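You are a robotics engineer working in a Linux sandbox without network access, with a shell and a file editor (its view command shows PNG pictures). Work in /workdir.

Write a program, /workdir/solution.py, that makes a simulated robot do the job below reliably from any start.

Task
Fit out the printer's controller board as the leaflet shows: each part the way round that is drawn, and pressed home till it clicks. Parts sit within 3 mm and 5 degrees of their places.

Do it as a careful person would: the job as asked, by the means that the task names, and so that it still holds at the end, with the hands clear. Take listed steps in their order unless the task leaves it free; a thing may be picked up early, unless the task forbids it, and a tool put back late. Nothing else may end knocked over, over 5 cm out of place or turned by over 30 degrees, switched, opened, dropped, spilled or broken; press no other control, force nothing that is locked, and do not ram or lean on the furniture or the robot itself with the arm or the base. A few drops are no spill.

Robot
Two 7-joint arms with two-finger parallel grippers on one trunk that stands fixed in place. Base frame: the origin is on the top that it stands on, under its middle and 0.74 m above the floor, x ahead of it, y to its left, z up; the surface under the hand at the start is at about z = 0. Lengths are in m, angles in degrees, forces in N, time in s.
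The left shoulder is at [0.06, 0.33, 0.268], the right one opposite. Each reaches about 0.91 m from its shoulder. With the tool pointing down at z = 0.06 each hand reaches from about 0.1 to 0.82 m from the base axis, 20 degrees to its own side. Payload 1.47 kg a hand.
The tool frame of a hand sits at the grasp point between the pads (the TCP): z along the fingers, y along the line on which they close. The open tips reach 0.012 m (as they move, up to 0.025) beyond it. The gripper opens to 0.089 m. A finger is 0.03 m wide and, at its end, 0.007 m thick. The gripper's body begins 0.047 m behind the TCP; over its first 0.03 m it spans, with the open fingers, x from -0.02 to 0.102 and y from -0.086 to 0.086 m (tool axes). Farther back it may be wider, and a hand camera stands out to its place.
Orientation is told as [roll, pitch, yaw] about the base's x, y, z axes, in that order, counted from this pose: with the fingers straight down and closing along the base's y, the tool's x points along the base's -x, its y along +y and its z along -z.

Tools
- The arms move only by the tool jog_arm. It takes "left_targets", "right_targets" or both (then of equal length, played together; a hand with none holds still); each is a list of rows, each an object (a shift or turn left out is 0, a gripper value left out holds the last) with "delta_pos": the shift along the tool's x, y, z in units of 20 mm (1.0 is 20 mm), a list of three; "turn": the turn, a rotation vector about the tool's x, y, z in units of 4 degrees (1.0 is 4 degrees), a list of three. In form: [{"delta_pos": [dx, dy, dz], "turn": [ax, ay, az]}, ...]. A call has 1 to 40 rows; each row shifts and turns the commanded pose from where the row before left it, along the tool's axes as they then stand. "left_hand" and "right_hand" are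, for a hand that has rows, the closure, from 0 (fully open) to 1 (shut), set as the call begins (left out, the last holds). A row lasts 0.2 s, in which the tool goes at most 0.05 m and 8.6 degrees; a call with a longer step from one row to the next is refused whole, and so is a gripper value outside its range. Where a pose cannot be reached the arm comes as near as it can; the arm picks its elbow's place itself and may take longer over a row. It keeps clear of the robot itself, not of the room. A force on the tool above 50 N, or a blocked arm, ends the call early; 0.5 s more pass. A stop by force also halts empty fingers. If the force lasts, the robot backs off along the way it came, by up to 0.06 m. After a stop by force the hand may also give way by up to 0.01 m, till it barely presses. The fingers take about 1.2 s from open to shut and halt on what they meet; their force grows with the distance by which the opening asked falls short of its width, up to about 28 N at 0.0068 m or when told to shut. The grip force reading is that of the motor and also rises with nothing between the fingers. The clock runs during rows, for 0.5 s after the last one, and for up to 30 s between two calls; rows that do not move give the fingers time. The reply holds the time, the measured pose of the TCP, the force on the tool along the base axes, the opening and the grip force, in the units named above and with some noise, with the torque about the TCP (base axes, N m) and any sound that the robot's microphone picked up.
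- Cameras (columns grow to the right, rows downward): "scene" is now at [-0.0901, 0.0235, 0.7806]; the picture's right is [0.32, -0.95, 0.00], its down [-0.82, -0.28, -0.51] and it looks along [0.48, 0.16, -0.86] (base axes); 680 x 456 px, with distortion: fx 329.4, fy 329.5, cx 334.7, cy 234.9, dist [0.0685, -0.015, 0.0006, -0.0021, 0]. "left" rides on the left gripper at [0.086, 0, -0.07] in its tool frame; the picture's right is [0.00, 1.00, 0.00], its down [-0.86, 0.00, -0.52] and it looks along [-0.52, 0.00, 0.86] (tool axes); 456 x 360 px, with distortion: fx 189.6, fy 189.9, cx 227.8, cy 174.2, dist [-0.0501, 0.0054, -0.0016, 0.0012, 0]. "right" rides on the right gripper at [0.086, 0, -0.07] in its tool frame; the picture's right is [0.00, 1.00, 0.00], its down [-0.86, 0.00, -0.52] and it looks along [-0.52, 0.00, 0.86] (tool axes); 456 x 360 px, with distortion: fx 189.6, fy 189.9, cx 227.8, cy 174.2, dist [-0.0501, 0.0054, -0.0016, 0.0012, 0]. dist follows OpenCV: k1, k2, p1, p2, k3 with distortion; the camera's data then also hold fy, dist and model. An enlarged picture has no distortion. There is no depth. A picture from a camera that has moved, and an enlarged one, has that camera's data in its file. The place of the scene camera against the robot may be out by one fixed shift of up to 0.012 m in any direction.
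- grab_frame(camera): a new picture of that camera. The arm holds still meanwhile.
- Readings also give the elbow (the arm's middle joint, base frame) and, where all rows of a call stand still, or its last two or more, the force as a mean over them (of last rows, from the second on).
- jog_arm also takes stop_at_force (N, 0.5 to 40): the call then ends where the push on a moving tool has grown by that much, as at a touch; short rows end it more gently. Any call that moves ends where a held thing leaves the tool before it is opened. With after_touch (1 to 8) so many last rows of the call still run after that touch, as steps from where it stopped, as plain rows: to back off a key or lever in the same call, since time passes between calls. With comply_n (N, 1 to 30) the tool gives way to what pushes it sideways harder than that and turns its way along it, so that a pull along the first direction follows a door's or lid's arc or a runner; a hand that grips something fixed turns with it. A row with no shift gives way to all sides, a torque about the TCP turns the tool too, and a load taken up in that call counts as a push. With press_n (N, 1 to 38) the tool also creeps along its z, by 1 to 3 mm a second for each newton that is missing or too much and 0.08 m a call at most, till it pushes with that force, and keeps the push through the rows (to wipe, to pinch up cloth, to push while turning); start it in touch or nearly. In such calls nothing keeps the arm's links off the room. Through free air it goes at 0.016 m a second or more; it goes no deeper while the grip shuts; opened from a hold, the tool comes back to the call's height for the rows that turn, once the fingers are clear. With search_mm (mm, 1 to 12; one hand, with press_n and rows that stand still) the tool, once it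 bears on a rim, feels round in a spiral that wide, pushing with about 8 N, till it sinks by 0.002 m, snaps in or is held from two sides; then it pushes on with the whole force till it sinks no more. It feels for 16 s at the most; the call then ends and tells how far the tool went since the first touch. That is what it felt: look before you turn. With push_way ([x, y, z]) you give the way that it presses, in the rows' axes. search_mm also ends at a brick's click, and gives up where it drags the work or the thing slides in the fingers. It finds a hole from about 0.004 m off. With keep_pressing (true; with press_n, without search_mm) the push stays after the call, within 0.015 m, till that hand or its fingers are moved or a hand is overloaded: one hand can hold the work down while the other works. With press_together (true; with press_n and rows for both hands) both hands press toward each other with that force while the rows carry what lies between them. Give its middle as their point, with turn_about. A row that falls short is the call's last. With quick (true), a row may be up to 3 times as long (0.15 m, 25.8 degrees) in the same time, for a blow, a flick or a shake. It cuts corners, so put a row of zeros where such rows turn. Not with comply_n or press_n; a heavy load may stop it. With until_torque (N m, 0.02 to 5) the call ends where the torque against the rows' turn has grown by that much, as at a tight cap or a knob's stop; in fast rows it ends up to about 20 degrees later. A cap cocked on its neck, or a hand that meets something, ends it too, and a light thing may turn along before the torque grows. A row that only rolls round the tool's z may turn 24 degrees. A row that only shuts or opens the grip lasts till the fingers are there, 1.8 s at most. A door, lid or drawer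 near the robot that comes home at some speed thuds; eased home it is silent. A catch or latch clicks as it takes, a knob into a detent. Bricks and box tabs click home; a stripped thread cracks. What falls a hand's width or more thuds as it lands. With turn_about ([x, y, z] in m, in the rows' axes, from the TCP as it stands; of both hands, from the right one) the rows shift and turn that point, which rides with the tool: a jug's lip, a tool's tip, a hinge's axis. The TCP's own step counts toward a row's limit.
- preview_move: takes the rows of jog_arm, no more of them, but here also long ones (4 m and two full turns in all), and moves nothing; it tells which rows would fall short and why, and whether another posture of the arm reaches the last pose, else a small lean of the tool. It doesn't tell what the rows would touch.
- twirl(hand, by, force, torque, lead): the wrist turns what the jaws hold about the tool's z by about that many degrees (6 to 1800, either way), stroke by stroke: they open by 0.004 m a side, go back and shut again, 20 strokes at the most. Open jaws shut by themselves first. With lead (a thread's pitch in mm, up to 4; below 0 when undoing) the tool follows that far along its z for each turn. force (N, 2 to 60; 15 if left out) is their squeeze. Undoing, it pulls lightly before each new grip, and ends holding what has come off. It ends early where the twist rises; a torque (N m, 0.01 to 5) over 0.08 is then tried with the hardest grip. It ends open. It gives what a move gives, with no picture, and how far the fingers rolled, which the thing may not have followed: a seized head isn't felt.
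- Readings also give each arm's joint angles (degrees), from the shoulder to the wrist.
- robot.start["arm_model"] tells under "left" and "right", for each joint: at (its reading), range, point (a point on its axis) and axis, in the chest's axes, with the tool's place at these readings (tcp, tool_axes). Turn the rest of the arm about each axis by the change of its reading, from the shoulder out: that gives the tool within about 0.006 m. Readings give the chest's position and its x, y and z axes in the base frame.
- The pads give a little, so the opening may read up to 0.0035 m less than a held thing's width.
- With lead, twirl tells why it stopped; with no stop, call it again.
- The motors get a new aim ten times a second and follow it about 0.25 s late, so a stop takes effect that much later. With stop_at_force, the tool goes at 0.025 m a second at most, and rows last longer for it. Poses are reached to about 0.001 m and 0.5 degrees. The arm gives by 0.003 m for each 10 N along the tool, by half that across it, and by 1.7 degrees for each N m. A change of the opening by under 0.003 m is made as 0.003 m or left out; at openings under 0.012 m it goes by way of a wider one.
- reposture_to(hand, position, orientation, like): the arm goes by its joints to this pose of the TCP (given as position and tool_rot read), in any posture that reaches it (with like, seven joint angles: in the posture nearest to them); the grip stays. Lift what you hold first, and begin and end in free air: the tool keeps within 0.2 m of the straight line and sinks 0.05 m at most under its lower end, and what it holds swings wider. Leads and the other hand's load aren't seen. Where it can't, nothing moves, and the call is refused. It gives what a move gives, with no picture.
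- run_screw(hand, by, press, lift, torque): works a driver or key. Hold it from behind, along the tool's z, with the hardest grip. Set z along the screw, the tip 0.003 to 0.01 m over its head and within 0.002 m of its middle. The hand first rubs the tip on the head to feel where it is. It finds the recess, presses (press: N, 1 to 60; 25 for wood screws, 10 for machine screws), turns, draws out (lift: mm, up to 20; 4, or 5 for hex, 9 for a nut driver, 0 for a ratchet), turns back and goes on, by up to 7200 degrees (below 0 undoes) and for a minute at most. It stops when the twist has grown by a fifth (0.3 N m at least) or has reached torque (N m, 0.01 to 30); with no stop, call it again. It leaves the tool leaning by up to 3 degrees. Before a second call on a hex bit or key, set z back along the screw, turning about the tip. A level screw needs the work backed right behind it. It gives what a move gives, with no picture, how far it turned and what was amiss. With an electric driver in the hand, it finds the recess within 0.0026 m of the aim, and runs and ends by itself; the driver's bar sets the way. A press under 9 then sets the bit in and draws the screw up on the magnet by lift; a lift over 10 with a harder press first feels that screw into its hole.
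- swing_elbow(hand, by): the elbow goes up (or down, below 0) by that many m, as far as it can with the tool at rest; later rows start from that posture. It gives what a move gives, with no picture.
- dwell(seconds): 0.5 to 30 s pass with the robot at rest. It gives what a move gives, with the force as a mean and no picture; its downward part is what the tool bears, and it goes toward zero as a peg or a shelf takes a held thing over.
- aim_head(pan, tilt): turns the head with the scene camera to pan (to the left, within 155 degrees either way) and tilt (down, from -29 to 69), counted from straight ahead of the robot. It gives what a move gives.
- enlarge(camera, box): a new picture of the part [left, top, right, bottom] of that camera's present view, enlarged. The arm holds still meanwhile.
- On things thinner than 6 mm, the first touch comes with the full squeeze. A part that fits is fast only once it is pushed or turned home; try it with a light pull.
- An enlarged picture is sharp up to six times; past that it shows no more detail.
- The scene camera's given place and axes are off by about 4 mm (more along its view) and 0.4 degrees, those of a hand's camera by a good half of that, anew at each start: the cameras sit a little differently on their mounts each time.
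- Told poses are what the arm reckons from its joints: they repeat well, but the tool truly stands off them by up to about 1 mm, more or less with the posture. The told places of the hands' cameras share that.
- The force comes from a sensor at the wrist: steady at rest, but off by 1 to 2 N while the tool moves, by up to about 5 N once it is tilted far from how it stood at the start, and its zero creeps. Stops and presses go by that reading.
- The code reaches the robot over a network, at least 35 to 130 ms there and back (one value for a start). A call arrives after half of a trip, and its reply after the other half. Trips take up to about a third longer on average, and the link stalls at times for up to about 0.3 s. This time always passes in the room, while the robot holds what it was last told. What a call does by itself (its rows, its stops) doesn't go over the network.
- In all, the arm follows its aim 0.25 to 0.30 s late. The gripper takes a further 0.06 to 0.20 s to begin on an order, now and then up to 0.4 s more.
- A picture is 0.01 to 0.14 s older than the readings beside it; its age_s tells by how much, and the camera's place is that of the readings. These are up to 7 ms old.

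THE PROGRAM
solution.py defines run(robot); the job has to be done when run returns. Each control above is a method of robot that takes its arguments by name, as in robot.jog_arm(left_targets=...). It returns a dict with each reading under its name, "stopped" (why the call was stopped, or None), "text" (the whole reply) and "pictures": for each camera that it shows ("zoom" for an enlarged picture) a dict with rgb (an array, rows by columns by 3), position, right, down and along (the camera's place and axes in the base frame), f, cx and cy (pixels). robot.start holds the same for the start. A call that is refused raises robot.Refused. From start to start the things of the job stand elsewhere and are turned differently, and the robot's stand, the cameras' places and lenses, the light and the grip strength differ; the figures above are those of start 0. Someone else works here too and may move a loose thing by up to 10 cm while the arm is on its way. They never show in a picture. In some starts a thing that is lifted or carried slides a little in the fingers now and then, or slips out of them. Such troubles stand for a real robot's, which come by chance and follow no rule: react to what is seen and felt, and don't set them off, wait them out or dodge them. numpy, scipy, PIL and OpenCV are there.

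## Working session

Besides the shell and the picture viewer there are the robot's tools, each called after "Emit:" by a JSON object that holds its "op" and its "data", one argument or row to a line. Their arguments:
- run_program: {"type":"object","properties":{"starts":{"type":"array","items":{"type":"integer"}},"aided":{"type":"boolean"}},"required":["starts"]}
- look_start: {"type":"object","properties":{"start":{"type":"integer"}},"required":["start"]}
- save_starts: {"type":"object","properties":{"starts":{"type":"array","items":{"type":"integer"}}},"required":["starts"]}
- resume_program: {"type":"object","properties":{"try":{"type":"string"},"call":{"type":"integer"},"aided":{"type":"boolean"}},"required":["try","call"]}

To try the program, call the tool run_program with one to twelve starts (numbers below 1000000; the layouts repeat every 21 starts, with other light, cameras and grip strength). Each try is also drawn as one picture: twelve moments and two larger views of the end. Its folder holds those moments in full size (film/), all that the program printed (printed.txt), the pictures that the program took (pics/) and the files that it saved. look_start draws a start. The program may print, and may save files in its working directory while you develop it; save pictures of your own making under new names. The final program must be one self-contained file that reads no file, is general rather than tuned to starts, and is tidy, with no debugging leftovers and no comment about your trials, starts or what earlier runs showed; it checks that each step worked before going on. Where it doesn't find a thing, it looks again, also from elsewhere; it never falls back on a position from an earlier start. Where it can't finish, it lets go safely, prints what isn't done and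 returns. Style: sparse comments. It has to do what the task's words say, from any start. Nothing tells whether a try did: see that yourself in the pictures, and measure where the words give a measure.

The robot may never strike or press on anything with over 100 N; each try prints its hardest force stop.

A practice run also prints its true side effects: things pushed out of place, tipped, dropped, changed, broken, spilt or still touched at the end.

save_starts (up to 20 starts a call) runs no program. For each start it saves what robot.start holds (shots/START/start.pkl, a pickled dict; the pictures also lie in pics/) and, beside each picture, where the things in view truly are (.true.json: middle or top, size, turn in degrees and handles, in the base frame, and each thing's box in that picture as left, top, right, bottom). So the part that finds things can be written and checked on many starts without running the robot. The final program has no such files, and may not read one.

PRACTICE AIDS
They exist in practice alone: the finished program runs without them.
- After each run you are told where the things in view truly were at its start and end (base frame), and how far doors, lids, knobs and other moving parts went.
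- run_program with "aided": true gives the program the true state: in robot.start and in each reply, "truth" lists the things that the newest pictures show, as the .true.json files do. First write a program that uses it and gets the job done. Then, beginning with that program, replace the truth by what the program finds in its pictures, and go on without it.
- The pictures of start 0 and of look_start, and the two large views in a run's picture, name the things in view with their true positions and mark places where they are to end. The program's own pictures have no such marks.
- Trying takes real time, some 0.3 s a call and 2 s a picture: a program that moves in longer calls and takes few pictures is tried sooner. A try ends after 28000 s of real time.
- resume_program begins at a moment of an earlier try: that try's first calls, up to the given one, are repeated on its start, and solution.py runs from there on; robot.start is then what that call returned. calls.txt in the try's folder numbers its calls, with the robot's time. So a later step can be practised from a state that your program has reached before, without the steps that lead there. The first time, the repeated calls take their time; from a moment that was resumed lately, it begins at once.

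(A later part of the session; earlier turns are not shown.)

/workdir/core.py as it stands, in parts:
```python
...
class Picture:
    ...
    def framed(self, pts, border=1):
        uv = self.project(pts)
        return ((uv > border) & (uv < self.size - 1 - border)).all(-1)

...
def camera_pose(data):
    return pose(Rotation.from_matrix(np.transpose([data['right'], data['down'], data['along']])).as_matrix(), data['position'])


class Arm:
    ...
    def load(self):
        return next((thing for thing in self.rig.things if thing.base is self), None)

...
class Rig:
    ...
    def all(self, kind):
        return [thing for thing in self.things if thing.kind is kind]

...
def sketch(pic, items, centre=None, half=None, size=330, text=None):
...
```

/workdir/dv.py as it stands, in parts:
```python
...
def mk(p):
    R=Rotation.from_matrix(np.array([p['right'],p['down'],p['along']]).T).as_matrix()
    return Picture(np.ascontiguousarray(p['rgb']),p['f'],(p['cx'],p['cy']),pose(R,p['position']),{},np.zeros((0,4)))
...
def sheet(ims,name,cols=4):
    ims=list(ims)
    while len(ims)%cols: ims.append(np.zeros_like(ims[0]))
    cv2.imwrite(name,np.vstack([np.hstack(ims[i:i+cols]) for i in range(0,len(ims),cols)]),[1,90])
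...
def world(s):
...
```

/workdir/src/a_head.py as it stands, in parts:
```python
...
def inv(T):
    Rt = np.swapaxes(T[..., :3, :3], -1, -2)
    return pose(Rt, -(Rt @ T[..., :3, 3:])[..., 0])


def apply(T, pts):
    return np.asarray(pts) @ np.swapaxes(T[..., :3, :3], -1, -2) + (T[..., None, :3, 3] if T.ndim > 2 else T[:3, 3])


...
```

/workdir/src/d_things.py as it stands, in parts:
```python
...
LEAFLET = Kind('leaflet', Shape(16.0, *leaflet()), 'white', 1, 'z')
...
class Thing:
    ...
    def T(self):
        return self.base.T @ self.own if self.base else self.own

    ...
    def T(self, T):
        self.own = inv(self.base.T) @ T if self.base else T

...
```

Emit:
{"op": "run_program", "data": {
  "starts": [100,101,102,103,104,105,106,107,108,109,110,111]
}}

```text
start 100: the program ran to its end; ended at 1092 s after 364 calls; force stops 0; side effects: none; picture: runs/036_start100/film.png
truly, at the start (base frame, m): controller board middle [0.34, 0.281, 0.044], turned -127.0 degrees; pillar middle [0.437, 0.139, 0.018], turned 162.0 degrees; pillar middle [0.477, 0.349, 0.018], turned -120.0 degrees; yellow relay middle [0.134, 0.198, 0.008], turned 156.0 degrees; motor driver middle [0.272, 0.439, 0.008], turned -143.0 degrees; motor driver middle [0.446, 0.422, 0.008], turned 159.0 degrees; wide terminal middle [0.425, 0.485, 0.007], turned -34.0 degrees; motor driver middle [0.545, 0.621, 0.008], turned -59.0 degrees; motor driver middle [0.663, 0.364, 0.008], turned -110.0 degrees; blue fuse middle [0.2, 0.341, 0.002], turned -111.0 degrees; blue fuse middle [0.21, 0.167, 0.002], turned -2.0 degrees; radio module middle [0.131, 0.01, 0.008], turned 140.0 degrees; motor driver middle [0.506, 0.23, 0.008], turned 22.0 degrees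; narrow terminal middle [0.091, -0.034, 0.007], turned -143.0 degrees; narrow terminal middle [0.242, 0.106, 0.007], turned -36.0 degrees; memory card middle [0.301, 0.023, 0.02], turned -135.0 degrees
truly, at the end (base frame, m): controller board middle [0.34, 0.281, 0.044], turned -127.0 degrees; pillar middle [0.437, 0.139, 0.018], turned 162.0 degrees; pillar middle [0.477, 0.349, 0.018], turned -120.0 degrees; yellow relay middle [0.134, 0.198, 0.008], turned 156.0 degrees; motor driver middle [0.272, 0.439, 0.008], turned -143.0 degrees; motor driver middle [0.446, 0.422, 0.008], turned 159.0 degrees; wide terminal middle [0.425, 0.485, 0.007], turned -34.0 degrees; motor driver middle [0.545, 0.621, 0.008], turned -59.0 degrees; motor driver middle [0.663, 0.364, 0.008], turned -110.0 degrees; blue fuse middle [0.2, 0.341, 0.002], turned -111.0 degrees; blue fuse middle [0.21, 0.167, 0.002], turned -2.0 degrees; radio module middle [0.131, 0.01, 0.008], turned 140.0 degrees; motor driver middle [0.471, -0.062, 0.011], turned -163.0 degrees; narrow terminal middle [0.091, -0.034, 0.007], turned -143.0 degrees; narrow terminal middle [0.242, 0.106, 0.007], turned -36.0 degrees; memory card middle [0.301, 0.023, 0.02], turned -135.0 degrees
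Stopped: no driver is to be seen.
Not fitted: 5 driver, 1 radio, 1 card, 2 narrow terminal, 1 wide terminal, 1 relay, 2 fuse, 2 pillar, 1 fan bridge.

start 101: the program ran to its end; ended at 1143 s after 734 calls; force stops 0; side effects: none; picture: runs/036_start101/film.png
truly, at the start (base frame, m): controller board middle [0.258, 0.168, 0.044], turned 43.0 degrees; pillar middle [0.431, 0.092, 0.018], turned 75.0 degrees; pillar middle [0.018, 0.167, 0.018], turned -15.0 degrees; yellow relay middle [0.326, -0.036, 0.008], turned 149.0 degrees; motor driver middle [0.613, 0.262, 0.008], turned -102.0 degrees; motor driver middle [0.403, 0.297, 0.008], turned 158.0 degrees; wide terminal middle [0.32, 0.308, 0.007], turned -45.0 degrees; motor driver middle [0.364, 0.049, 0.008], turned -47.0 degrees; motor driver middle [0.54, 0.394, 0.008], turned -115.0 degrees; blue fuse middle [0.076, -0.124, 0.002], turned 126.0 degrees; blue fuse middle [0.166, 0.246, 0.002], turned -179.0 degrees; radio module middle [0.106, -0.007, 0.008], turned 114.0 degrees; motor driver middle [0.427, 0.449, 0.008], turned -174.0 degrees; narrow terminal middle [0.171, 0.033, 0.007], turned 25.0 degrees; narrow terminal middle [0.24, -0.203, 0.007], turned -122.0 degrees; memory card middle [0.189, -0.063, 0.02], turned -136.0 degrees
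truly, at the end (base frame, m): controller board middle [0.258, 0.168, 0.044], turned 43.0 degrees; pillar middle [0.169, 0.134, 0.06], turned 97.0 degrees; yellow relay middle [0.347, 0.193, 0.059], turned -136.0 degrees; motor driver middle [0.275, 0.232, 0.056], turned 43.0 degrees; motor driver middle [0.213, 0.175, 0.056], turned 43.0 degrees; wide terminal middle [0.231, 0.085, 0.054], turned 43.0 degrees; motor driver middle [0.193, 0.156, 0.056], turned 43.0 degrees; motor driver middle [0.254, 0.213, 0.056], turned 43.0 degrees; blue fuse middle [0.305, 0.153, 0.054], turned 43.0 degrees; blue fuse middle [0.324, 0.171, 0.054], turned 43.0 degrees; radio module middle [0.308, 0.205, 0.052], turned 43.0 degrees; motor driver middle [0.234, 0.194, 0.056], turned 43.0 degrees; narrow terminal middle [0.261, 0.112, 0.054], turned 43.0 degrees; narrow terminal middle [0.283, 0.133, 0.054], turned 43.0 degrees; memory card middle [0.213, 0.12, 0.058], turned 44.0 degrees; fan bridge middle [0.234, 0.194, 0.087], turned -137.0 degrees
All parts are fitted.

start 102: the program ran to its end; ended at 1288 s after 823 calls; force stops 0; side effects: none; picture: runs/036_start102/film.png
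truly, at the start (base frame, m): controller board middle [0.335, 0.347, 0.044], turned 126.0 degrees; pillar middle [0.186, 0.187, 0.018], turned -91.0 degrees; pillar middle [0.096, 0.189, 0.018], turned 69.0 degrees; yellow relay middle [0.415, 0.093, 0.008], turned -38.0 degrees; motor driver middle [0.363, 0.508, 0.008], turned -111.0 degrees; motor driver middle [0.731, 0.408, 0.008], turned 165.0 degrees; wide terminal middle [0.509, 0.386, 0.007], turned -69.0 degrees; motor driver middle [0.387, 0.178, 0.008], turned 123.0 degrees; motor driver middle [0.491, 0.48, 0.008], turned 163.0 degrees; blue fuse middle [0.275, -0.077, 0.002], turned 98.0 degrees; blue fuse middle [0.213, 0.08, 0.002], turned 10.0 degrees; radio module middle [0.445, 0.177, 0.008], turned -128.0 degrees; motor driver middle [0.178, 0.279, 0.008], turned 168.0 degrees; narrow terminal middle [0.265, -0.149, 0.007], turned 36.0 degrees; narrow terminal middle [0.059, -0.044, 0.007], turned 118.0 degrees; memory card middle [0.232, -0.016, 0.02], turned -135.0 degrees
truly, at the end (base frame, m): controller board middle [0.335, 0.347, 0.044], turned 126.0 degrees; pillar middle [0.359, 0.255, 0.06], turned 76.0 degrees; yellow relay middle [0.32, 0.438, 0.059], turned -55.0 degrees; motor driver middle [0.339, 0.281, 0.056], turned 126.0 degrees; motor driver middle [0.273, 0.371, 0.056], turned 127.0 degrees; wide terminal middle [0.414, 0.311, 0.054], turned 126.0 degrees; motor driver middle [0.306, 0.326, 0.056], turned 126.0 degrees; motor driver middle [0.289, 0.349, 0.056], turned 126.0 degrees; blue fuse middle [0.339, 0.412, 0.053], turned -54.0 degrees; blue fuse middle [0.354, 0.392, 0.053], turned -54.0 degrees; radio module middle [0.303, 0.401, 0.052], turned 127.0 degrees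; motor driver middle [0.323, 0.304, 0.056], turned 127.0 degrees; narrow terminal middle [0.39, 0.343, 0.054], turned 126.0 degrees; narrow terminal middle [0.372, 0.368, 0.054], turned 126.0 degrees; memory card middle [0.377, 0.297, 0.058], turned 128.0 degrees; fan bridge middle [0.306, 0.326, 0.087], turned 126.0 degrees
All parts are fitted.

start 103: the program ran to its end; ended at 1320 s after 885 calls; force stops 0; side effects: none; picture: runs/036_start103/film.png
truly, at the start (base frame, m): controller board middle [0.402, 0.296, 0.044], turned -135.0 degrees; pillar middle [0.216, 0.165, 0.018], turned -7.0 degrees; pillar middle [0.483, 0.206, 0.018], turned -165.0 degrees; yellow relay middle [0.218, 0.268, 0.008], turned -43.0 degrees; motor driver middle [0.773, 0.389, 0.008], turned 9.0 degrees; motor driver middle [0.281, 0.344, 0.008], turned 143.0 degrees; wide terminal middle [0.58, 0.234, 0.007], turned -48.0 degrees; motor driver middle [0.562, 0.422, 0.008], turned 165.0 degrees; motor driver middle [0.303, 0.473, 0.008], turned -141.0 degrees; blue fuse middle [0.339, -0.042, 0.002], turned -2.0 degrees; blue fuse middle [0.16, 0.013, 0.002], turned -169.0 degrees; radio module middle [0.279, 0.14, 0.008], turned 109.0 degrees; motor driver middle [0.616, 0.43, 0.008], turned 148.0 degrees; narrow terminal middle [0.183, 0.09, 0.007], turned -148.0 degrees; narrow terminal middle [0.29, -0.067, 0.007], turned 141.0 degrees; memory card middle [0.323, -0.004, 0.02], turned -136.0 degrees
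truly, at the end (base frame, m): controller board middle [0.402, 0.296, 0.044], turned -135.0 degrees; pillar middle [0.49, 0.333, 0.06], turned 100.0 degrees; pillar middle [0.364, 0.209, 0.06], turned -166.0 degrees; yellow relay middle [0.313, 0.269, 0.059], turned -135.0 degrees; motor driver middle [0.387, 0.232, 0.056], turned -136.0 degrees; motor driver middle [0.467, 0.31, 0.056], turned -136.0 degrees; wide terminal middle [0.426, 0.38, 0.054], turned 45.0 degrees; motor driver middle [0.447, 0.29, 0.056], turned -135.0 degrees; motor driver middle [0.407, 0.251, 0.056], turned -135.0 degrees; blue fuse middle [0.355, 0.31, 0.054], turned -136.0 degrees; blue fuse middle [0.336, 0.291, 0.054], turned 45.0 degrees; radio module middle [0.353, 0.257, 0.052], turned -135.0 degrees; motor driver middle [0.427, 0.271, 0.056], turned -135.0 degrees; narrow terminal middle [0.376, 0.33, 0.054], turned -135.0 degrees; narrow terminal middle [0.398, 0.352, 0.054], turned -135.0 degrees; memory card middle [0.446, 0.346, 0.059], turned -135.0 degrees
All parts are fitted.

start 104: the program ran to its end; ended at 1162 s after 776 calls; force stops 0; side effects: none; picture: runs/036_start104/film.png
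truly, at the start (base frame, m): controller board middle [0.387, 0.226, 0.044], turned -127.0 degrees; pillar middle [0.094, 0.149, 0.018], turned 58.0 degrees; pillar middle [0.148, 0.123, 0.018], turned 83.0 degrees; yellow relay middle [0.397, 0.051, 0.008], turned 62.0 degrees; motor driver middle [0.305, 0.405, 0.008], turned 50.0 degrees; motor driver middle [0.448, 0.402, 0.008], turned -57.0 degrees; wide terminal middle [0.487, 0.433, 0.007], turned -98.0 degrees; motor driver middle [0.254, 0.148, 0.008], turned 178.0 degrees; motor driver middle [0.243, 0.358, 0.008], turned -107.0 degrees; blue fuse middle [0.179, 0.351, 0.002], turned 137.0 degrees; blue fuse middle [0.198, 0.184, 0.002], turned -120.0 degrees; radio module middle [0.303, -0.103, 0.008], turned 157.0 degrees; motor driver middle [0.573, 0.343, 0.008], turned 47.0 degrees; narrow terminal middle [0.329, -0.007, 0.007], turned -157.0 degrees; narrow terminal middle [0.308, 0.038, 0.007], turned -111.0 degrees; fan bridge middle [0.604, 0.247, 0.009], turned -125.0 degrees
truly, at the end (base frame, m): controller board middle [0.387, 0.226, 0.044], turned -127.0 degrees; yellow relay middle [0.304, 0.187, 0.059], turned -127.0 degrees; motor driver middle [0.416, 0.205, 0.056], turned -127.0 degrees; motor driver middle [0.45, 0.249, 0.056], turned -128.0 degrees; wide terminal middle [0.4, 0.312, 0.054], turned -128.0 degrees; motor driver middle [0.382, 0.16, 0.056], turned -128.0 degrees; motor driver middle [0.433, 0.227, 0.056], turned -128.0 degrees; blue fuse middle [0.323, 0.212, 0.054], turned -128.0 degrees; blue fuse middle [0.339, 0.233, 0.054], turned -127.0 degrees; radio module middle [0.345, 0.181, 0.052], turned -127.0 degrees; motor driver middle [0.399, 0.182, 0.056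], turned -127.0 degrees; narrow terminal middle [0.357, 0.256, 0.054], turned -128.0 degrees; narrow terminal middle [0.376, 0.281, 0.054], turned -127.0 degrees; memory card middle [0.424, 0.281, 0.058], turned -126.0 degrees; fan bridge middle [0.416, 0.205, 0.087], turned -127.0 degrees
All parts are fitted.

start 105: the program ran to its end; ended at 1298 s after 841 calls; force stops 1, the hardest at 50 N; side effects: none; picture: runs/036_start105/film.png
truly, at the start (base frame, m): controller board middle [0.267, 0.364, 0.044], turned 119.0 degrees; pillar middle [0.205, 0.255, 0.018], turned 119.0 degrees; pillar middle [0.1, 0.194, 0.018], turned -23.0 degrees; yellow relay middle [0.115, 0.062, 0.008], turned 46.0 degrees; motor driver middle [0.423, 0.111, 0.008], turned -46.0 degrees; motor driver middle [0.668, 0.531, 0.008], turned 116.0 degrees; wide terminal middle [0.55, 0.245, 0.007], turned 76.0 degrees; motor driver middle [0.51, 0.301, 0.008], turned -135.0 degrees; motor driver middle [0.272, 0.165, 0.008], turned 120.0 degrees; blue fuse middle [0.066, 0.138, 0.002], turned -71.0 degrees; blue fuse middle [0.335, 0.175, 0.002], turned -95.0 degrees; radio module middle [0.209, 0.097, 0.008], turned 172.0 degrees; motor driver middle [0.621, 0.572, 0.008], turned 163.0 degrees; narrow terminal middle [0.186, 0.138, 0.007], turned -130.0 degrees; narrow terminal middle [0.35, -0.053, 0.007], turned 72.0 degrees; memory card middle [0.235, -0.023, 0.02], turned -146.0 degrees
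truly, at the end (base frame, m): controller board middle [0.267, 0.364, 0.044], turned 119.0 degrees; pillar middle [0.278, 0.269, 0.06], turned 53.0 degrees; yellow relay middle [0.263, 0.456, 0.059], turned -61.0 degrees; motor driver middle [0.235, 0.346, 0.056], turned 119.0 degrees; motor driver middle [0.208, 0.395, 0.056], turned 119.0 degrees; wide terminal middle [0.34, 0.318, 0.054], turned 119.0 degrees; motor driver middle [0.249, 0.322, 0.056], turned 119.0 degrees; motor driver middle [0.262, 0.297, 0.056], turned 119.0 degrees; blue fuse middle [0.279, 0.428, 0.054], turned -61.0 degrees; blue fuse middle [0.291, 0.405, 0.054], turned -61.0 degrees; radio module middle [0.242, 0.421, 0.052], turned 119.0 degrees; motor driver middle [0.221, 0.371, 0.056], turned 119.0 degrees; narrow terminal middle [0.321, 0.353, 0.054], turned 119.0 degrees; narrow terminal middle [0.306, 0.38, 0.054], turned 119.0 degrees; memory card middle [0.302, 0.308, 0.059], turned 118.0 degrees; fan bridge middle [0.235, 0.346, 0.087], turned 119.0 degrees
All parts are fitted.

start 106: the program ran to its end; ended at 1385 s after 856 calls; force stops 1, the hardest at 50 N; side effects: none; picture: runs/036_start106/film.png
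truly, at the start (base frame, m): controller board middle [0.525, 0.075, 0.044], turned -84.0 degrees; pillar middle [0.29, 0.07, 0.018], turned -55.0 degrees; pillar middle [0.319, -0.168, 0.018], turned -101.0 degrees; yellow relay middle [0.215, 0.13, 0.008], turned -57.0 degrees; motor driver middle [0.539, -0.073, 0.008], turned -165.0 degrees; motor driver middle [0.819, 0.092, 0.008], turned 101.0 degrees; wide terminal middle [0.755, 0.035, 0.007], turned 94.0 degrees; motor driver middle [0.645, 0.098, 0.008], turned -139.0 degrees; motor driver middle [0.642, -0.117, 0.008], turned -71.0 degrees; blue fuse middle [0.451, 0.285, 0.002], turned -13.0 degrees; blue fuse middle [0.391, 0.002, 0.002], turned -87.0 degrees; radio module middle [0.403, 0.105, 0.008], turned -8.0 degrees; motor driver middle [0.722, -0.075, 0.008], turned -166.0 degrees; narrow terminal middle [0.329, 0.048, 0.007], turned -79.0 degrees; narrow terminal middle [0.2, -0.001, 0.007], turned 149.0 degrees; memory card middle [0.304, -0.029, 0.02], turned 180.0 degrees
truly, at the end (base frame, m): controller board middle [0.525, 0.075, 0.044], turned -84.0 degrees; pillar middle [0.551, 0.166, 0.06], turned -5.0 degrees; pillar middle [0.571, -0.009, 0.06], turned -72.0 degrees; yellow relay middle [0.492, -0.011, 0.059], turned 96.0 degrees; motor driver middle [0.56, 0.079, 0.056], turned -84.0 degrees; motor driver middle [0.567, 0.023, 0.056], turned -84.0 degrees; wide terminal middle [0.474, 0.146, 0.054], turned 96.0 degrees; motor driver middle [0.554, 0.135, 0.056], turned -84.0 degrees; motor driver middle [0.557, 0.107, 0.056], turned -84.0 degrees; blue fuse middle [0.485, 0.046, 0.054], turned -83.0 degrees; blue fuse middle [0.488, 0.021, 0.054], turned -85.0 degrees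; radio module middle [0.526, 0.013, 0.052], turned -84.0 degrees; motor driver middle [0.563, 0.051, 0.056], turned -84.0 degrees; narrow terminal middle [0.479, 0.106, 0.054], turned 96.0 degrees; narrow terminal middle [0.482, 0.075, 0.054], turned 96.0 degrees; memory card middle [0.513, 0.14, 0.058], turned -84.0 degrees
All parts are fitted.

start 107: the program ran to its end; ended at 1085 s after 728 calls; force stops 0; side effects: none; picture: runs/036_start107/film.png
truly, at the start (base frame, m): controller board middle [0.565, 0.089, 0.044], turned 93.0 degrees; pillar middle [0.461, -0.129, 0.018], turned 48.0 degrees; pillar middle [0.675, 0.041, 0.018], turned -54.0 degrees; yellow relay middle [0.415, 0.085, 0.008], turned -89.0 degrees; motor driver middle [0.719, 0.114, 0.008], turned 41.0 degrees; motor driver middle [0.74, -0.069, 0.008], turned 54.0 degrees; wide terminal middle [0.693, -0.006, 0.007], turned -136.0 degrees; motor driver middle [0.53, -0.058, 0.008], turned -168.0 degrees; motor driver middle [0.682, -0.129, 0.008], turned 14.0 degrees; blue fuse middle [0.241, 0.172, 0.002], turned -6.0 degrees; blue fuse middle [0.609, -0.122, 0.002], turned 17.0 degrees; radio module middle [0.43, 0.031, 0.008], turned 127.0 degrees; motor driver middle [0.682, 0.222, 0.008], turned 159.0 degrees; narrow terminal middle [0.327, -0.1, 0.007], turned 24.0 degrees; narrow terminal middle [0.485, -0.071, 0.007], turned 21.0 degrees; memory card middle [0.265, -0.007, 0.02], turned 179.0 degrees
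truly, at the end (base frame, m): controller board middle [0.565, 0.089, 0.044], turned 93.0 degrees; pillar middle [0.524, 0.175, 0.06], turned 75.0 degrees; yellow relay middle [0.602, 0.173, 0.059], turned -87.0 degrees; motor driver middle [0.532, 0.031, 0.057], turned 93.0 degrees; wide terminal middle [0.611, 0.015, 0.054], turned 93.0 degrees; motor driver middle [0.526, 0.143, 0.056], turned 93.0 degrees; motor driver middle [0.527, 0.115, 0.056], turned 93.0 degrees; blue fuse middle [0.604, 0.141, 0.054], turned -87.0 degrees; blue fuse middle [0.605, 0.115, 0.054], turned -86.0 degrees; radio module middle [0.568, 0.151, 0.052], turned 93.0 degrees; motor driver middle [0.53, 0.059, 0.056], turned 93.0 degrees; narrow terminal middle [0.607, 0.086, 0.054], turned 93.0 degrees; narrow terminal middle [0.609, 0.055, 0.054], turned 93.0 degrees; memory card middle [0.572, 0.023, 0.058], turned 94.0 degrees; fan bridge middle [0.529, 0.087, 0.087], turned -87.0 degrees
All parts are fitted.

start 108: the program ran to its end; ended at 2384 s after 1310 calls; force stops 1, the hardest at 50 N; side effects: none; picture: runs/036_start108/film.png
truly, at the start (base frame, m): controller board middle [0.34, 0.27, 0.044], turned -134.0 degrees; pillar middle [0.265, 0.132, 0.018], turned -176.0 degrees; pillar middle [0.291, 0.092, 0.018], turned -53.0 degrees; yellow relay middle [0.217, 0.174, 0.008], turned -15.0 degrees; motor driver middle [0.592, 0.546, 0.008], turned 140.0 degrees; motor driver middle [0.714, 0.428, 0.008], turned -114.0 degrees; wide terminal middle [0.701, 0.482, 0.007], turned -28.0 degrees; motor driver middle [0.482, 0.486, 0.008], turned -154.0 degrees; motor driver middle [0.426, 0.182, 0.008], turned 166.0 degrees; blue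 fuse middle [0.255, 0.017, 0.002], turned 145.0 degrees; blue fuse middle [0.572, 0.371, 0.002], turned 80.0 degrees; radio module middle [0.191, 0.072, 0.008], turned -81.0 degrees; motor driver middle [0.53, 0.314, 0.008], turned 112.0 degrees; narrow terminal middle [0.228, -0.101, 0.007], turned 10.0 degrees; narrow terminal middle [0.354, 0.136, 0.007], turned -88.0 degrees; memory card middle [0.331, 0.002, 0.02], turned -143.0 degrees
truly, at the end (base frame, m): controller board middle [0.34, 0.27, 0.044], turned -134.0 degrees; pillar middle [0.426, 0.309, 0.06], turned -110.0 degrees; pillar middle [0.305, 0.181, 0.06], turned -32.0 degrees; yellow relay middle [0.252, 0.24, 0.06], turned 46.0 degrees; motor driver middle [0.346, 0.225, 0.056], turned -134.0 degrees; motor driver middle [0.327, 0.205, 0.056], turned -134.0 degrees; wide terminal middle [0.362, 0.354, 0.054], turned -134.0 degrees; motor driver middle [0.366, 0.245, 0.056], turned -134.0 degrees; motor driver middle [0.404, 0.286, 0.056], turned -134.0 degrees; blue fuse middle [0.275, 0.263, 0.054], turned -134.0 degrees; blue fuse middle [0.293, 0.282, 0.054], turned -135.0 degrees; radio module middle [0.292, 0.23, 0.052], turned -134.0 degrees; motor driver middle [0.385, 0.266, 0.056], turned -134.0 degrees; narrow terminal middle [0.334, 0.325, 0.054], turned -134.0 degrees; narrow terminal middle [0.313, 0.303, 0.054], turned 46.0 degrees; memory card middle [0.382, 0.321, 0.058], turned -134.0 degrees
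All parts are fitted.

start 109: the program ran to its end; ended at 1401 s after 882 calls; force stops 0; side effects: none; picture: runs/036_start109/film.png
truly, at the start (base frame, m): controller board middle [0.408, 0.215, 0.044], turned -25.0 degrees; pillar middle [0.275, 0.076, 0.018], turned -83.0 degrees; pillar middle [0.344, 0.385, 0.018], turned 166.0 degrees; yellow relay middle [0.314, -0.096, 0.008], turned -50.0 degrees; motor driver middle [0.544, 0.369, 0.008], turned 127.0 degrees; motor driver middle [0.447, 0.589, 0.008], turned -27.0 degrees; wide terminal middle [0.507, 0.408, 0.007], turned -145.0 degrees; motor driver middle [0.404, 0.028, 0.008], turned -74.0 degrees; motor driver middle [0.605, 0.432, 0.008], turned -43.0 degrees; blue fuse middle [0.227, 0.196, 0.002], turned -78.0 degrees; blue fuse middle [0.415, -0.058, 0.002], turned -8.0 degrees; radio module middle [0.293, 0.338, 0.008], turned -12.0 degrees; motor driver middle [0.504, 0.467, 0.008], turned -143.0 degrees; narrow terminal middle [0.142, 0.056, 0.007], turned 117.0 degrees; narrow terminal middle [0.242, 0.281, 0.007], turned -33.0 degrees; memory card middle [0.248, -0.048, 0.02], turned -135.0 degrees
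truly, at the end (base frame, m): controller board middle [0.407, 0.215, 0.044], turned -25.0 degrees; pillar middle [0.503, 0.211, 0.06], turned -58.0 degrees; pillar middle [0.342, 0.284, 0.06], turned 162.0 degrees; yellow relay middle [0.465, 0.143, 0.059], turned 155.0 degrees; motor driver middle [0.397, 0.259, 0.056], turned -24.0 degrees; motor driver middle [0.473, 0.224, 0.056], turned -25.0 degrees; wide terminal middle [0.321, 0.208, 0.054], turned -24.0 degrees; motor driver middle [0.372, 0.271, 0.056], turned -25.0 degrees; motor driver middle [0.448, 0.236, 0.056], turned -24.0 degrees; blue fuse middle [0.412, 0.167, 0.054], turned 155.0 degrees; blue fuse middle [0.435, 0.156, 0.054], turned -24.0 degrees; radio module middle [0.461, 0.184, 0.052], turned -25.0 degrees; motor driver middle [0.422, 0.248, 0.056], turned -25.0 degrees; narrow terminal middle [0.385, 0.179, 0.054], turned 155.0 degrees; narrow terminal middle [0.357, 0.192, 0.054], turned 156.0 degrees; memory card middle [0.346, 0.239, 0.058], turned -25.0 degrees
All parts are fitted.

start 110: the program ran to its end; ended at 1119 s after 740 calls; force stops 0; side effects: none; picture: runs/036_start110/film.png
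truly, at the start (base frame, m): controller board middle [0.283, 0.252, 0.044], turned -117.0 degrees; pillar middle [0.291, -0.067, 0.018], turned -98.0 degrees; pillar middle [0.071, 0.064, 0.018], turned -170.0 degrees; yellow relay middle [0.395, 0.054, 0.008], turned -40.0 degrees; motor driver middle [0.657, 0.472, 0.008], turned 166.0 degrees; motor driver middle [0.478, 0.294, 0.008], turned 0.0 degrees; wide terminal middle [0.324, 0.52, 0.007], turned 34.0 degrees; motor driver middle [0.452, 0.39, 0.008], turned -8.0 degrees; motor driver middle [0.683, 0.425, 0.008], turned -104.0 degrees; blue fuse middle [0.456, 0.218, 0.002], turned -43.0 degrees; blue fuse middle [0.534, 0.244, 0.002], turned 170.0 degrees; radio module middle [0.443, 0.17, 0.008], turned 48.0 degrees; motor driver middle [0.374, 0.125, 0.008], turned -132.0 degrees; narrow terminal middle [0.07, 0.168, 0.007], turned -85.0 degrees; narrow terminal middle [0.146, 0.102, 0.007], turned -113.0 degrees; memory card middle [0.188, -0.046, 0.02], turned -127.0 degrees
truly, at the end (base frame, m): controller board middle [0.283, 0.251, 0.044], turned -117.0 degrees; pillar middle [0.355, 0.314, 0.06], turned -70.0 degrees; pillar middle [0.276, 0.156, 0.06], turned 147.0 degrees; yellow relay middle [0.209, 0.197, 0.059], turned -115.0 degrees; motor driver middle [0.303, 0.21, 0.056], turned -117.0 degrees; motor driver middle [0.328, 0.26, 0.056], turned -117.0 degrees; wide terminal middle [0.28, 0.338, 0.054], turned 63.0 degrees; motor driver middle [0.315, 0.235, 0.056], turned -117.0 degrees; motor driver middle [0.29, 0.185, 0.056], turned -117.0 degrees; blue fuse middle [0.235, 0.249, 0.054], turned 64.0 degrees; blue fuse middle [0.223, 0.226, 0.053], turned 63.0 degrees; radio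 module middle [0.25, 0.199, 0.052], turned -117.0 degrees; motor driver middle [0.341, 0.285, 0.056], turned -117.0 degrees; narrow terminal middle [0.248, 0.275, 0.054], turned 64.0 degrees; narrow terminal middle [0.262, 0.302, 0.054], turned 63.0 degrees; memory card middle [0.309, 0.312, 0.058], turned -117.0 degrees
All parts are fitted.

start 111: the program ran to its end; ended at 1266 s after 796 calls; force stops 0; side effects: none; picture: runs/036_start111/film.png
truly, at the start (base frame, m): controller board middle [0.358, -0.14, 0.044], turned -177.0 degrees; pillar middle [0.465, -0.311, 0.018], turned -95.0 degrees; pillar middle [0.143, -0.22, 0.018], turned 173.0 degrees; yellow relay middle [0.423, -0.256, 0.008], turned 132.0 degrees; motor driver middle [0.193, 0.102, 0.008], turned 56.0 degrees; motor driver middle [0.077, 0.051, 0.008], turned -85.0 degrees; wide terminal middle [0.371, 0.089, 0.007], turned -171.0 degrees; motor driver middle [0.113, -0.004, 0.008], turned 67.0 degrees; motor driver middle [0.166, 0.163, 0.008], turned -146.0 degrees; blue fuse middle [0.218, -0.301, 0.002], turned 109.0 degrees; blue fuse middle [0.265, -0.27, 0.002], turned 111.0 degrees; radio module middle [0.209, -0.131, 0.008], turned 166.0 degrees; motor driver middle [0.205, 0.295, 0.008], turned 132.0 degrees; narrow terminal middle [0.217, -0.007, 0.007], turned 123.0 degrees; narrow terminal middle [0.05, -0.211, 0.007], turned 124.0 degrees; memory card middle [0.358, -0.378, 0.02], turned -86.0 degrees
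truly, at the end (base frame, m): controller board middle [0.357, -0.14, 0.044], turned -177.0 degrees; pillar middle [0.447, -0.171, 0.06], turned -78.0 degrees; pillar middle [0.271, -0.18, 0.06], turned -155.0 degrees; yellow relay middle [0.273, -0.102, 0.059], turned -177.0 degrees; wide terminal middle [0.431, -0.094, 0.054], turned 3.0 degrees; motor driver middle [0.331, -0.177, 0.056], turned -177.0 degrees; blue fuse middle [0.305, -0.101, 0.054], turned -177.0 degrees; blue fuse middle [0.331, -0.099, 0.054], turned -177.0 degrees; radio module middle [0.295, -0.137, 0.052], turned -177.0 degrees; narrow terminal middle [0.391, -0.096, 0.054], turned 4.0 degrees; narrow terminal middle [0.36, -0.097, 0.054], turned -177.0 degrees; memory card middle [0.423, -0.132, 0.059], turned -177.0 degrees; fan bridge middle [0.359, -0.176, 0.087], turned -177.0 degrees
All parts are fitted.
```

```bash
cd /workdir; ls runs/036_start100 | head; ls runs/036_start100/pics | wc -l; head -70 runs/036_start100/calls.txt | cut -c1-200; cmp solution.py tmp/solution_036.py && echo same
```

```text
calls.txt
film
film.png
pics
printed.txt
solution.py
398
1 1.4 s jog_arm
2 3.7 s jog_arm
3 3.9 s enlarge
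4 6.3 s jog_arm
5 6.5 s enlarge
6 10.2 s jog_arm
7 10.3 s enlarge
8 12.6 s jog_arm
9 12.8 s enlarge
10 16.5 s reposture_to
11 18.5 s reposture_to
12 19.8 s aim_head
13 19.9 s enlarge
14 20.1 s enlarge
15 20.3 s enlarge
16 20.5 s enlarge
17 20.8 s enlarge
18 20.9 s enlarge
19 21.1 s enlarge
20 21.3 s enlarge
21 21.4 s enlarge
22 54.0 s reposture_to
23 56.3 s reposture_to
24 56.5 s enlarge
25 58.7 s jog_arm
26 60.4 s jog_arm
27 60.6 s enlarge
28 62.8 s jog_arm
29 64.1 s jog_arm
30 66.2 s jog_arm
31 66.4 s enlarge
32 69.8 s reposture_to
33 71.9 s reposture_to
34 74.4 s reposture_to
35 75.6 s reposture_to
36 77.4 s reposture_to
37 79.3 s reposture_to
38 79.4 s enlarge
39 82.3 s reposture_to
40 84.3 s reposture_to
41 85.8 s reposture_to
42 86.0 s enlarge
43 87.6 s jog_arm
44 87.8 s enlarge
45 90.1 s jog_arm
46 91.6 s jog_arm
47 93.0 s jog_arm
48 94.4 s jog_arm
49 94.6 s enlarge
50 96.9 s reposture_to
51 98.4 s dwell
52 99.9 s jog_arm
53 102.4 s reposture_to
54 104.5 s reposture_to
55 107.3 s reposture_to
56 110.2 s reposture_to
57 112.3 s jog_arm
58 112.4 s enlarge
59 112.6 s enlarge
60 112.7 s enlarge
61 112.9 s enlarge
62 113.1 s enlarge
63 113.2 s enlarge
64 145.6 s reposture_to
65 146.5 s jog_arm
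66 146.7 s enlarge
67 148.0 s reposture_to
68 149.9 s reposture_to
69 150.7 s jog_arm
70 150.9 s enlarge
same
```

View /workdir/runs/036_start100/film.png

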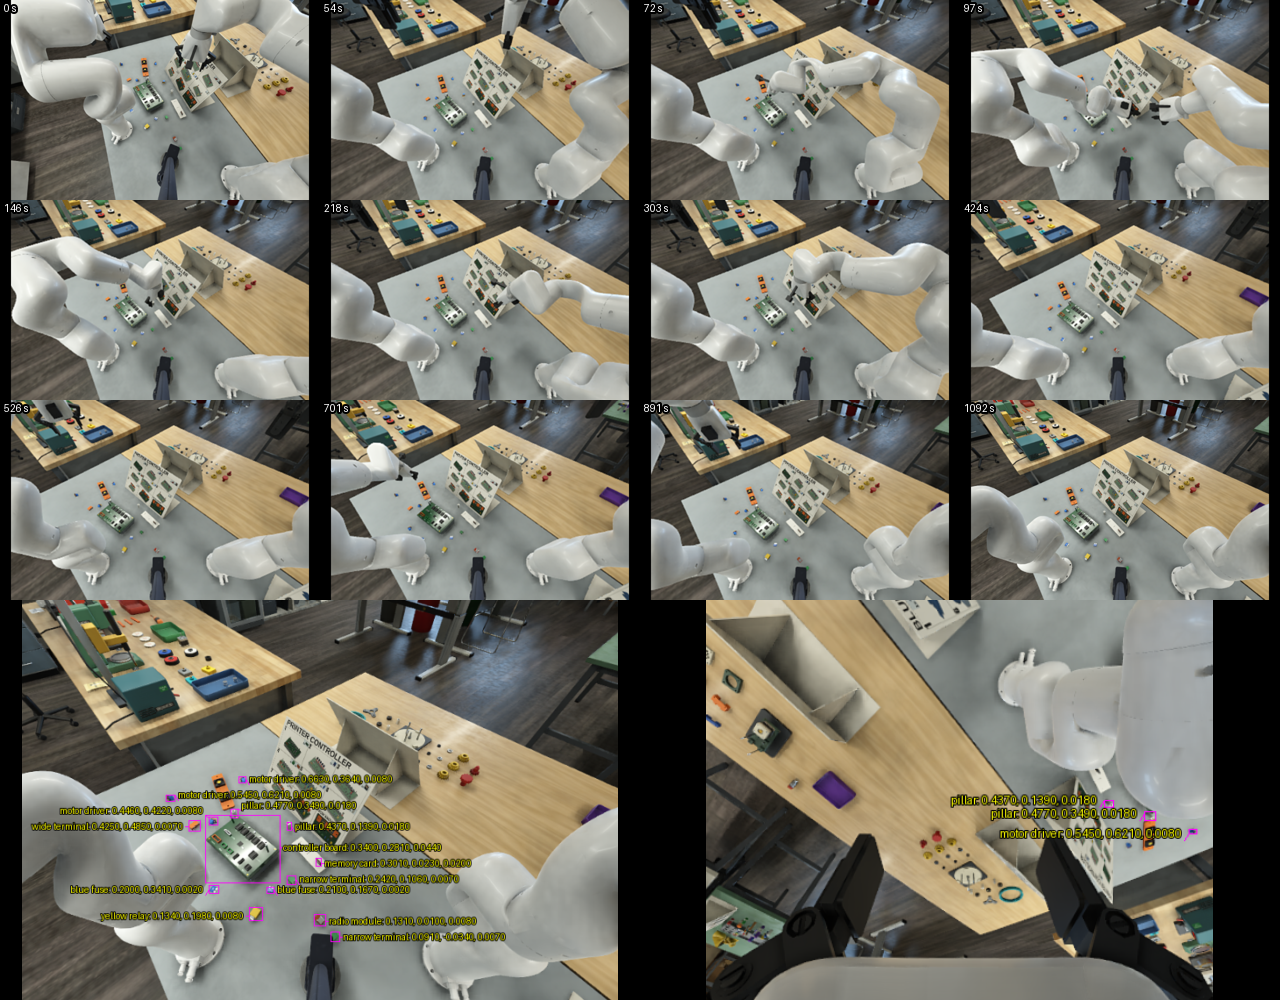

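```bash
cd /workdir; ls runs/036_start100/pics | head -30 | tr '\n' ' '; echo; cat runs/036_start100/pics/$(ls runs/036_start100/pics | grep json | sed -n 20p); echo; cat > t94.py <<'E'
from dv import *
import sys
P=np.array([0.471,-0.062,0.011])
ims=[]
for f in sorted(glob.glob('runs/036_start100/pics/*.json')):
    d=json.load(open(f))
    if 'position' not in d: print(f,list(d)); continue
    png=glob.glob(f[:-5]+'.*'); png=[p for p in png if not p.endswith('json')][0]
    d['rgb']=cv2.imread(png)[...,::-1]
    pic=mk(d)
    if pic.framed(P,15) and (P-pic.eye)@pic.T[:3,2]>0:
        im=core.sketch(pic,[],P,0.12,260,text=os.path.basename(f)[:8]+' %d %d %d'%tuple(pic.eye*1000))
        cv2.circle(im,(130,130),22,(255,0,255),1)
        ims.append(im)
print(len(ims))
sheet(ims[:30],'tmp/o.jpg',5)
E
OMP_NUM_THREADS=1 python t94.py | tail -5
```

```text
000_left.json 000_left.png 000_right.json 000_right.png 000_scene.json 000_scene.png 003_zoom.json 003_zoom.png 006_zoom.json 006_zoom.png 008_zoom.json 008_zoom.png 011_zoom.json 011_zoom.png 016_zoom.json 016_zoom.png 017_zoom.json 017_zoom.png 018_zoom.json 018_zoom.png 019_zoom.json 019_zoom.png 020_zoom.json 020_zoom.png 021_zoom.json 021_zoom.png 022_zoom.json 022_zoom.png 023_zoom.json 023_zoom.png 
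{"position": [0.2676, -0.0408, 0.236], "right": [0.958, 0.0996, 0.2689], "down": [0.0766, -0.9926, 0.0946], "along": [0.2763, -0.07, -0.9585], "f": 806.3, "cx": 227.3, "cy": 70.5, "age_s": 0.115}
13
```

View /workdir/tmp/o.jpg

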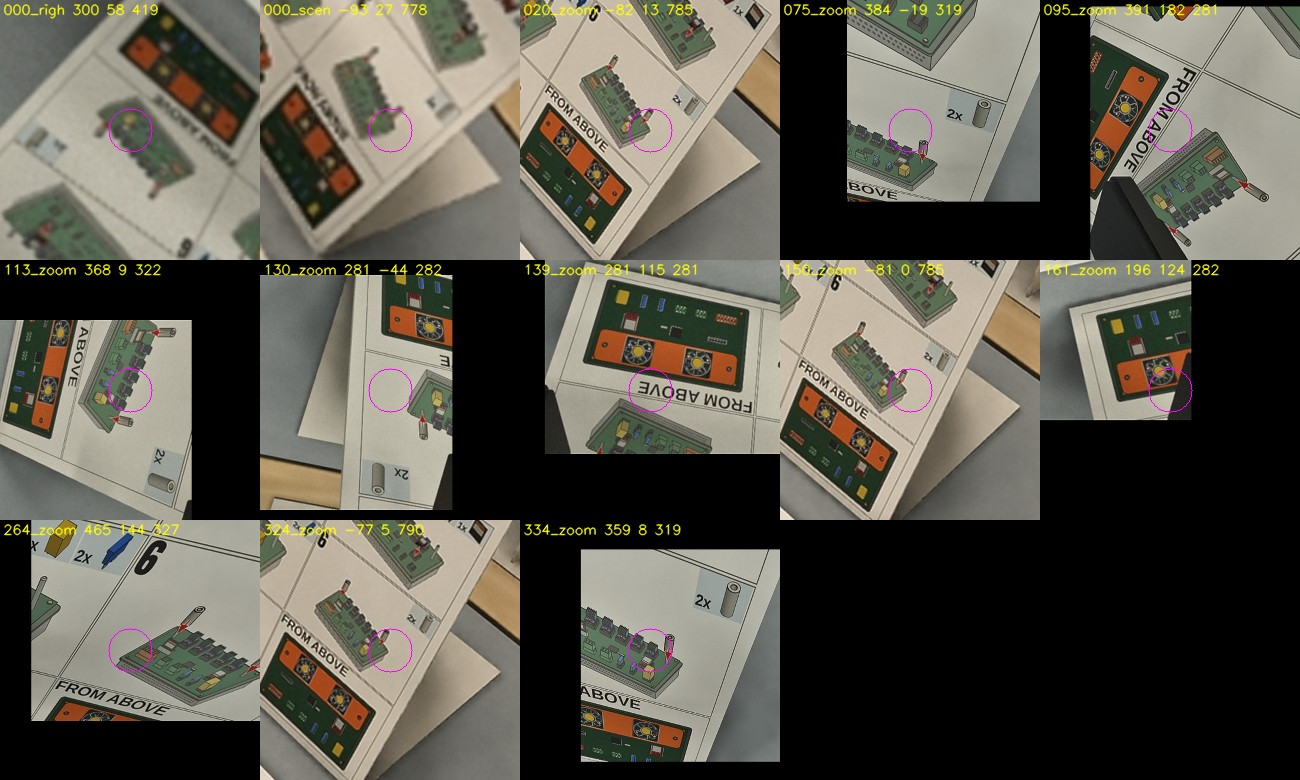

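```bash
cd /workdir; cat > t95.py <<'E'
from dv import *
rig=world(16)
L=rig.all(LEAFLET)[0]
G=L.T@inv(LEAFLET.usual[0])
print('leaflet foot corners',apply(L.T,[[-0.213,0,0],[0.213,0,0],[-0.213,0.3,0],[0.213,0.3,0]]).round(3))
print('driver in leaflet ground frame',apply(inv(G),[0.471,-0.062,0.011]).round(3))
mount=rig.arms[0].mount
for f in sorted(glob.glob('runs/036_start100/pics/0[2-8]*_zoom.json')):
    d=json.load(open(f)); T=camera_pose(d)
    print(os.path.basename(f),np.round(T[:3,3],3),np.round(T[:3,2],2),d['f'])
E
OMP_NUM_THREADS=1 python t95.py; cat fake.py
```

```text
import os,sys
s=int(sys.argv[1]); os.environ['LOG']=f'tmp/fake{s}.log'; open(os.environ['LOG'],'w')
from dv import *
import core,traceback
rig=world(s); rig.unseen=np.zeros((0,3))
for t in rig.all(CARD): t.rebase(rig.all(HOLDER)[0]); t.vague=True
for a in rig.arms: a.aim=a.T
rig.extent=rig.area
HI=[]
class R:
    class Refused(Exception): pass
    start=rig.robot.start; t=0
    def out(self,**k): return dict(stopped=None,t=self.t,**k)
    def jog_arm(self,**k):
        for a in rig.arms:
            rows=k.get(a.hand+'_targets')
            if not rows: continue
            assert 1<=len(rows)<=40,len(rows)
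            T=a.aim; path=[]; w=a.width; stop=None
            for r in rows:
                d=np.array(r.get('delta_pos',[0,0,0]))*.02; v=np.array(r.get('turn',[0,0,0]))*4
                assert norm(d)<=.05 and norm(v)<=8.6,(d,v)
                T=T@pose(Rotation.from_rotvec(v,degrees=True).as_matrix(),d); path.append(T)
                if 'stop_at_force' in k and a.load:
                    P=T@a.load.own; K=a.load.kind; f=(inv(rig.board.T)@P)[:3,3]; off=min(norm((f-S[:3,3])[:2]) for S in K.seats)
                    under=(K.seats[0][2,3]+(K.travel if off>.002 else .0002)-f[2]) if off<.01 else -apply(P,corners(K.shape.lo,K.shape.hi))[:,2].min()
                    if under>0: path[-1]=shifted(T,under*Z); stop='line'; break
            qs=follow(a.hand,a.q,path)
            if qs is None: note('FOLLOW FAILS'); qs=[a.q]
            setq(a,qs[-1]); c=k.get(a.hand+'_hand')
            if c is not None: w=OPEN*(1-c) if c<1 else core._D.pop('expect',0.0)
            rig.read[a.hand+'_width']=w; self.t+=.6+.2*len(rows)+(.6 if c==1 else 0)
        return dict(stopped=stop,t=self.t)
    def reposture_to(self,hand,position,orientation,like):
        if rig.arms[HANDS.index(hand)].load: HI.append((position[2],np.array(like)))
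        a=rig.arms[HANDS.index(hand)]; w=a.width; self.t+=.85+np.abs(a.q-like).max()/45
        setq(a,np.array(like)); rig.read[hand+'_width']=w; return self.out()
    def enlarge(self,camera,box):
        self.t+=.1; return self.out(pictures=dict(zoom=dict(rig.lenses[camera])))
    def aim_head(self,**k): return self.out()
rig.robot=R(); core.Arm.squeezes=property(lambda self: bool(self.load) or self.width<0.06)
sh=core.shut
def shut(arm,thing,grip): core._D['expect']=grip.width; sh(arm,thing,grip)
def push(arm,*a): arm.rig.clicks+=arm.load.kind is not PILLAR; return 0
def fu(rig,pic,thing,radius): thing.vague=False; return True
def rc(rig,card):
    arm=vantage(rig,card.middle,0.2,heading(card.T)+np.array([90,65,115,-90,-65,-115])); assert arm; card.vague=False
core.shut,core.push,core.follow_up,core.read_card=shut,push,fu,rc
core.sharpen=lambda *a,**k:1.0; core.check_load=lambda *a:False; core.shake_in=lambda p,t,b:t.T; core.keep=core.show=lambda *a,**k:None; core.bare=lambda p:0
out=[]
for kind in STEPS:
    for seat in kind.seats:
        t0,c0=time.process_time(),rig.robot.t
        try: fill(rig,kind,seat); ok=''
        except Trouble as e: ok='!'+str(e); finish(rig)
        out.append(f'{kind.name[:4]} {rig.robot.t-c0:.0f}/{time.process_time()-t0:.0f}{ok}')
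finish(rig)
L=open(os.environ['LOG']).read()
print(s,' '.join(out),'T',int(rig.robot.t),'lay',L.count(' lay '),'trouble',L.count('TROUBLE'),'follow',L.count('FOLLOW'),'zmax %.2f'%max(h[0] for h in HI),'bent',sum(h[1][5]<0 or abs(h[1][4])>130 for h in HI))Traceback (most recent call last):
  File "/workdir/t95.py", line 3, in <module>
    L=rig.all(LEAFLET)[0]
      ~~~~~~~~~~~~~~~~^^^
IndexError: list index out of range
```

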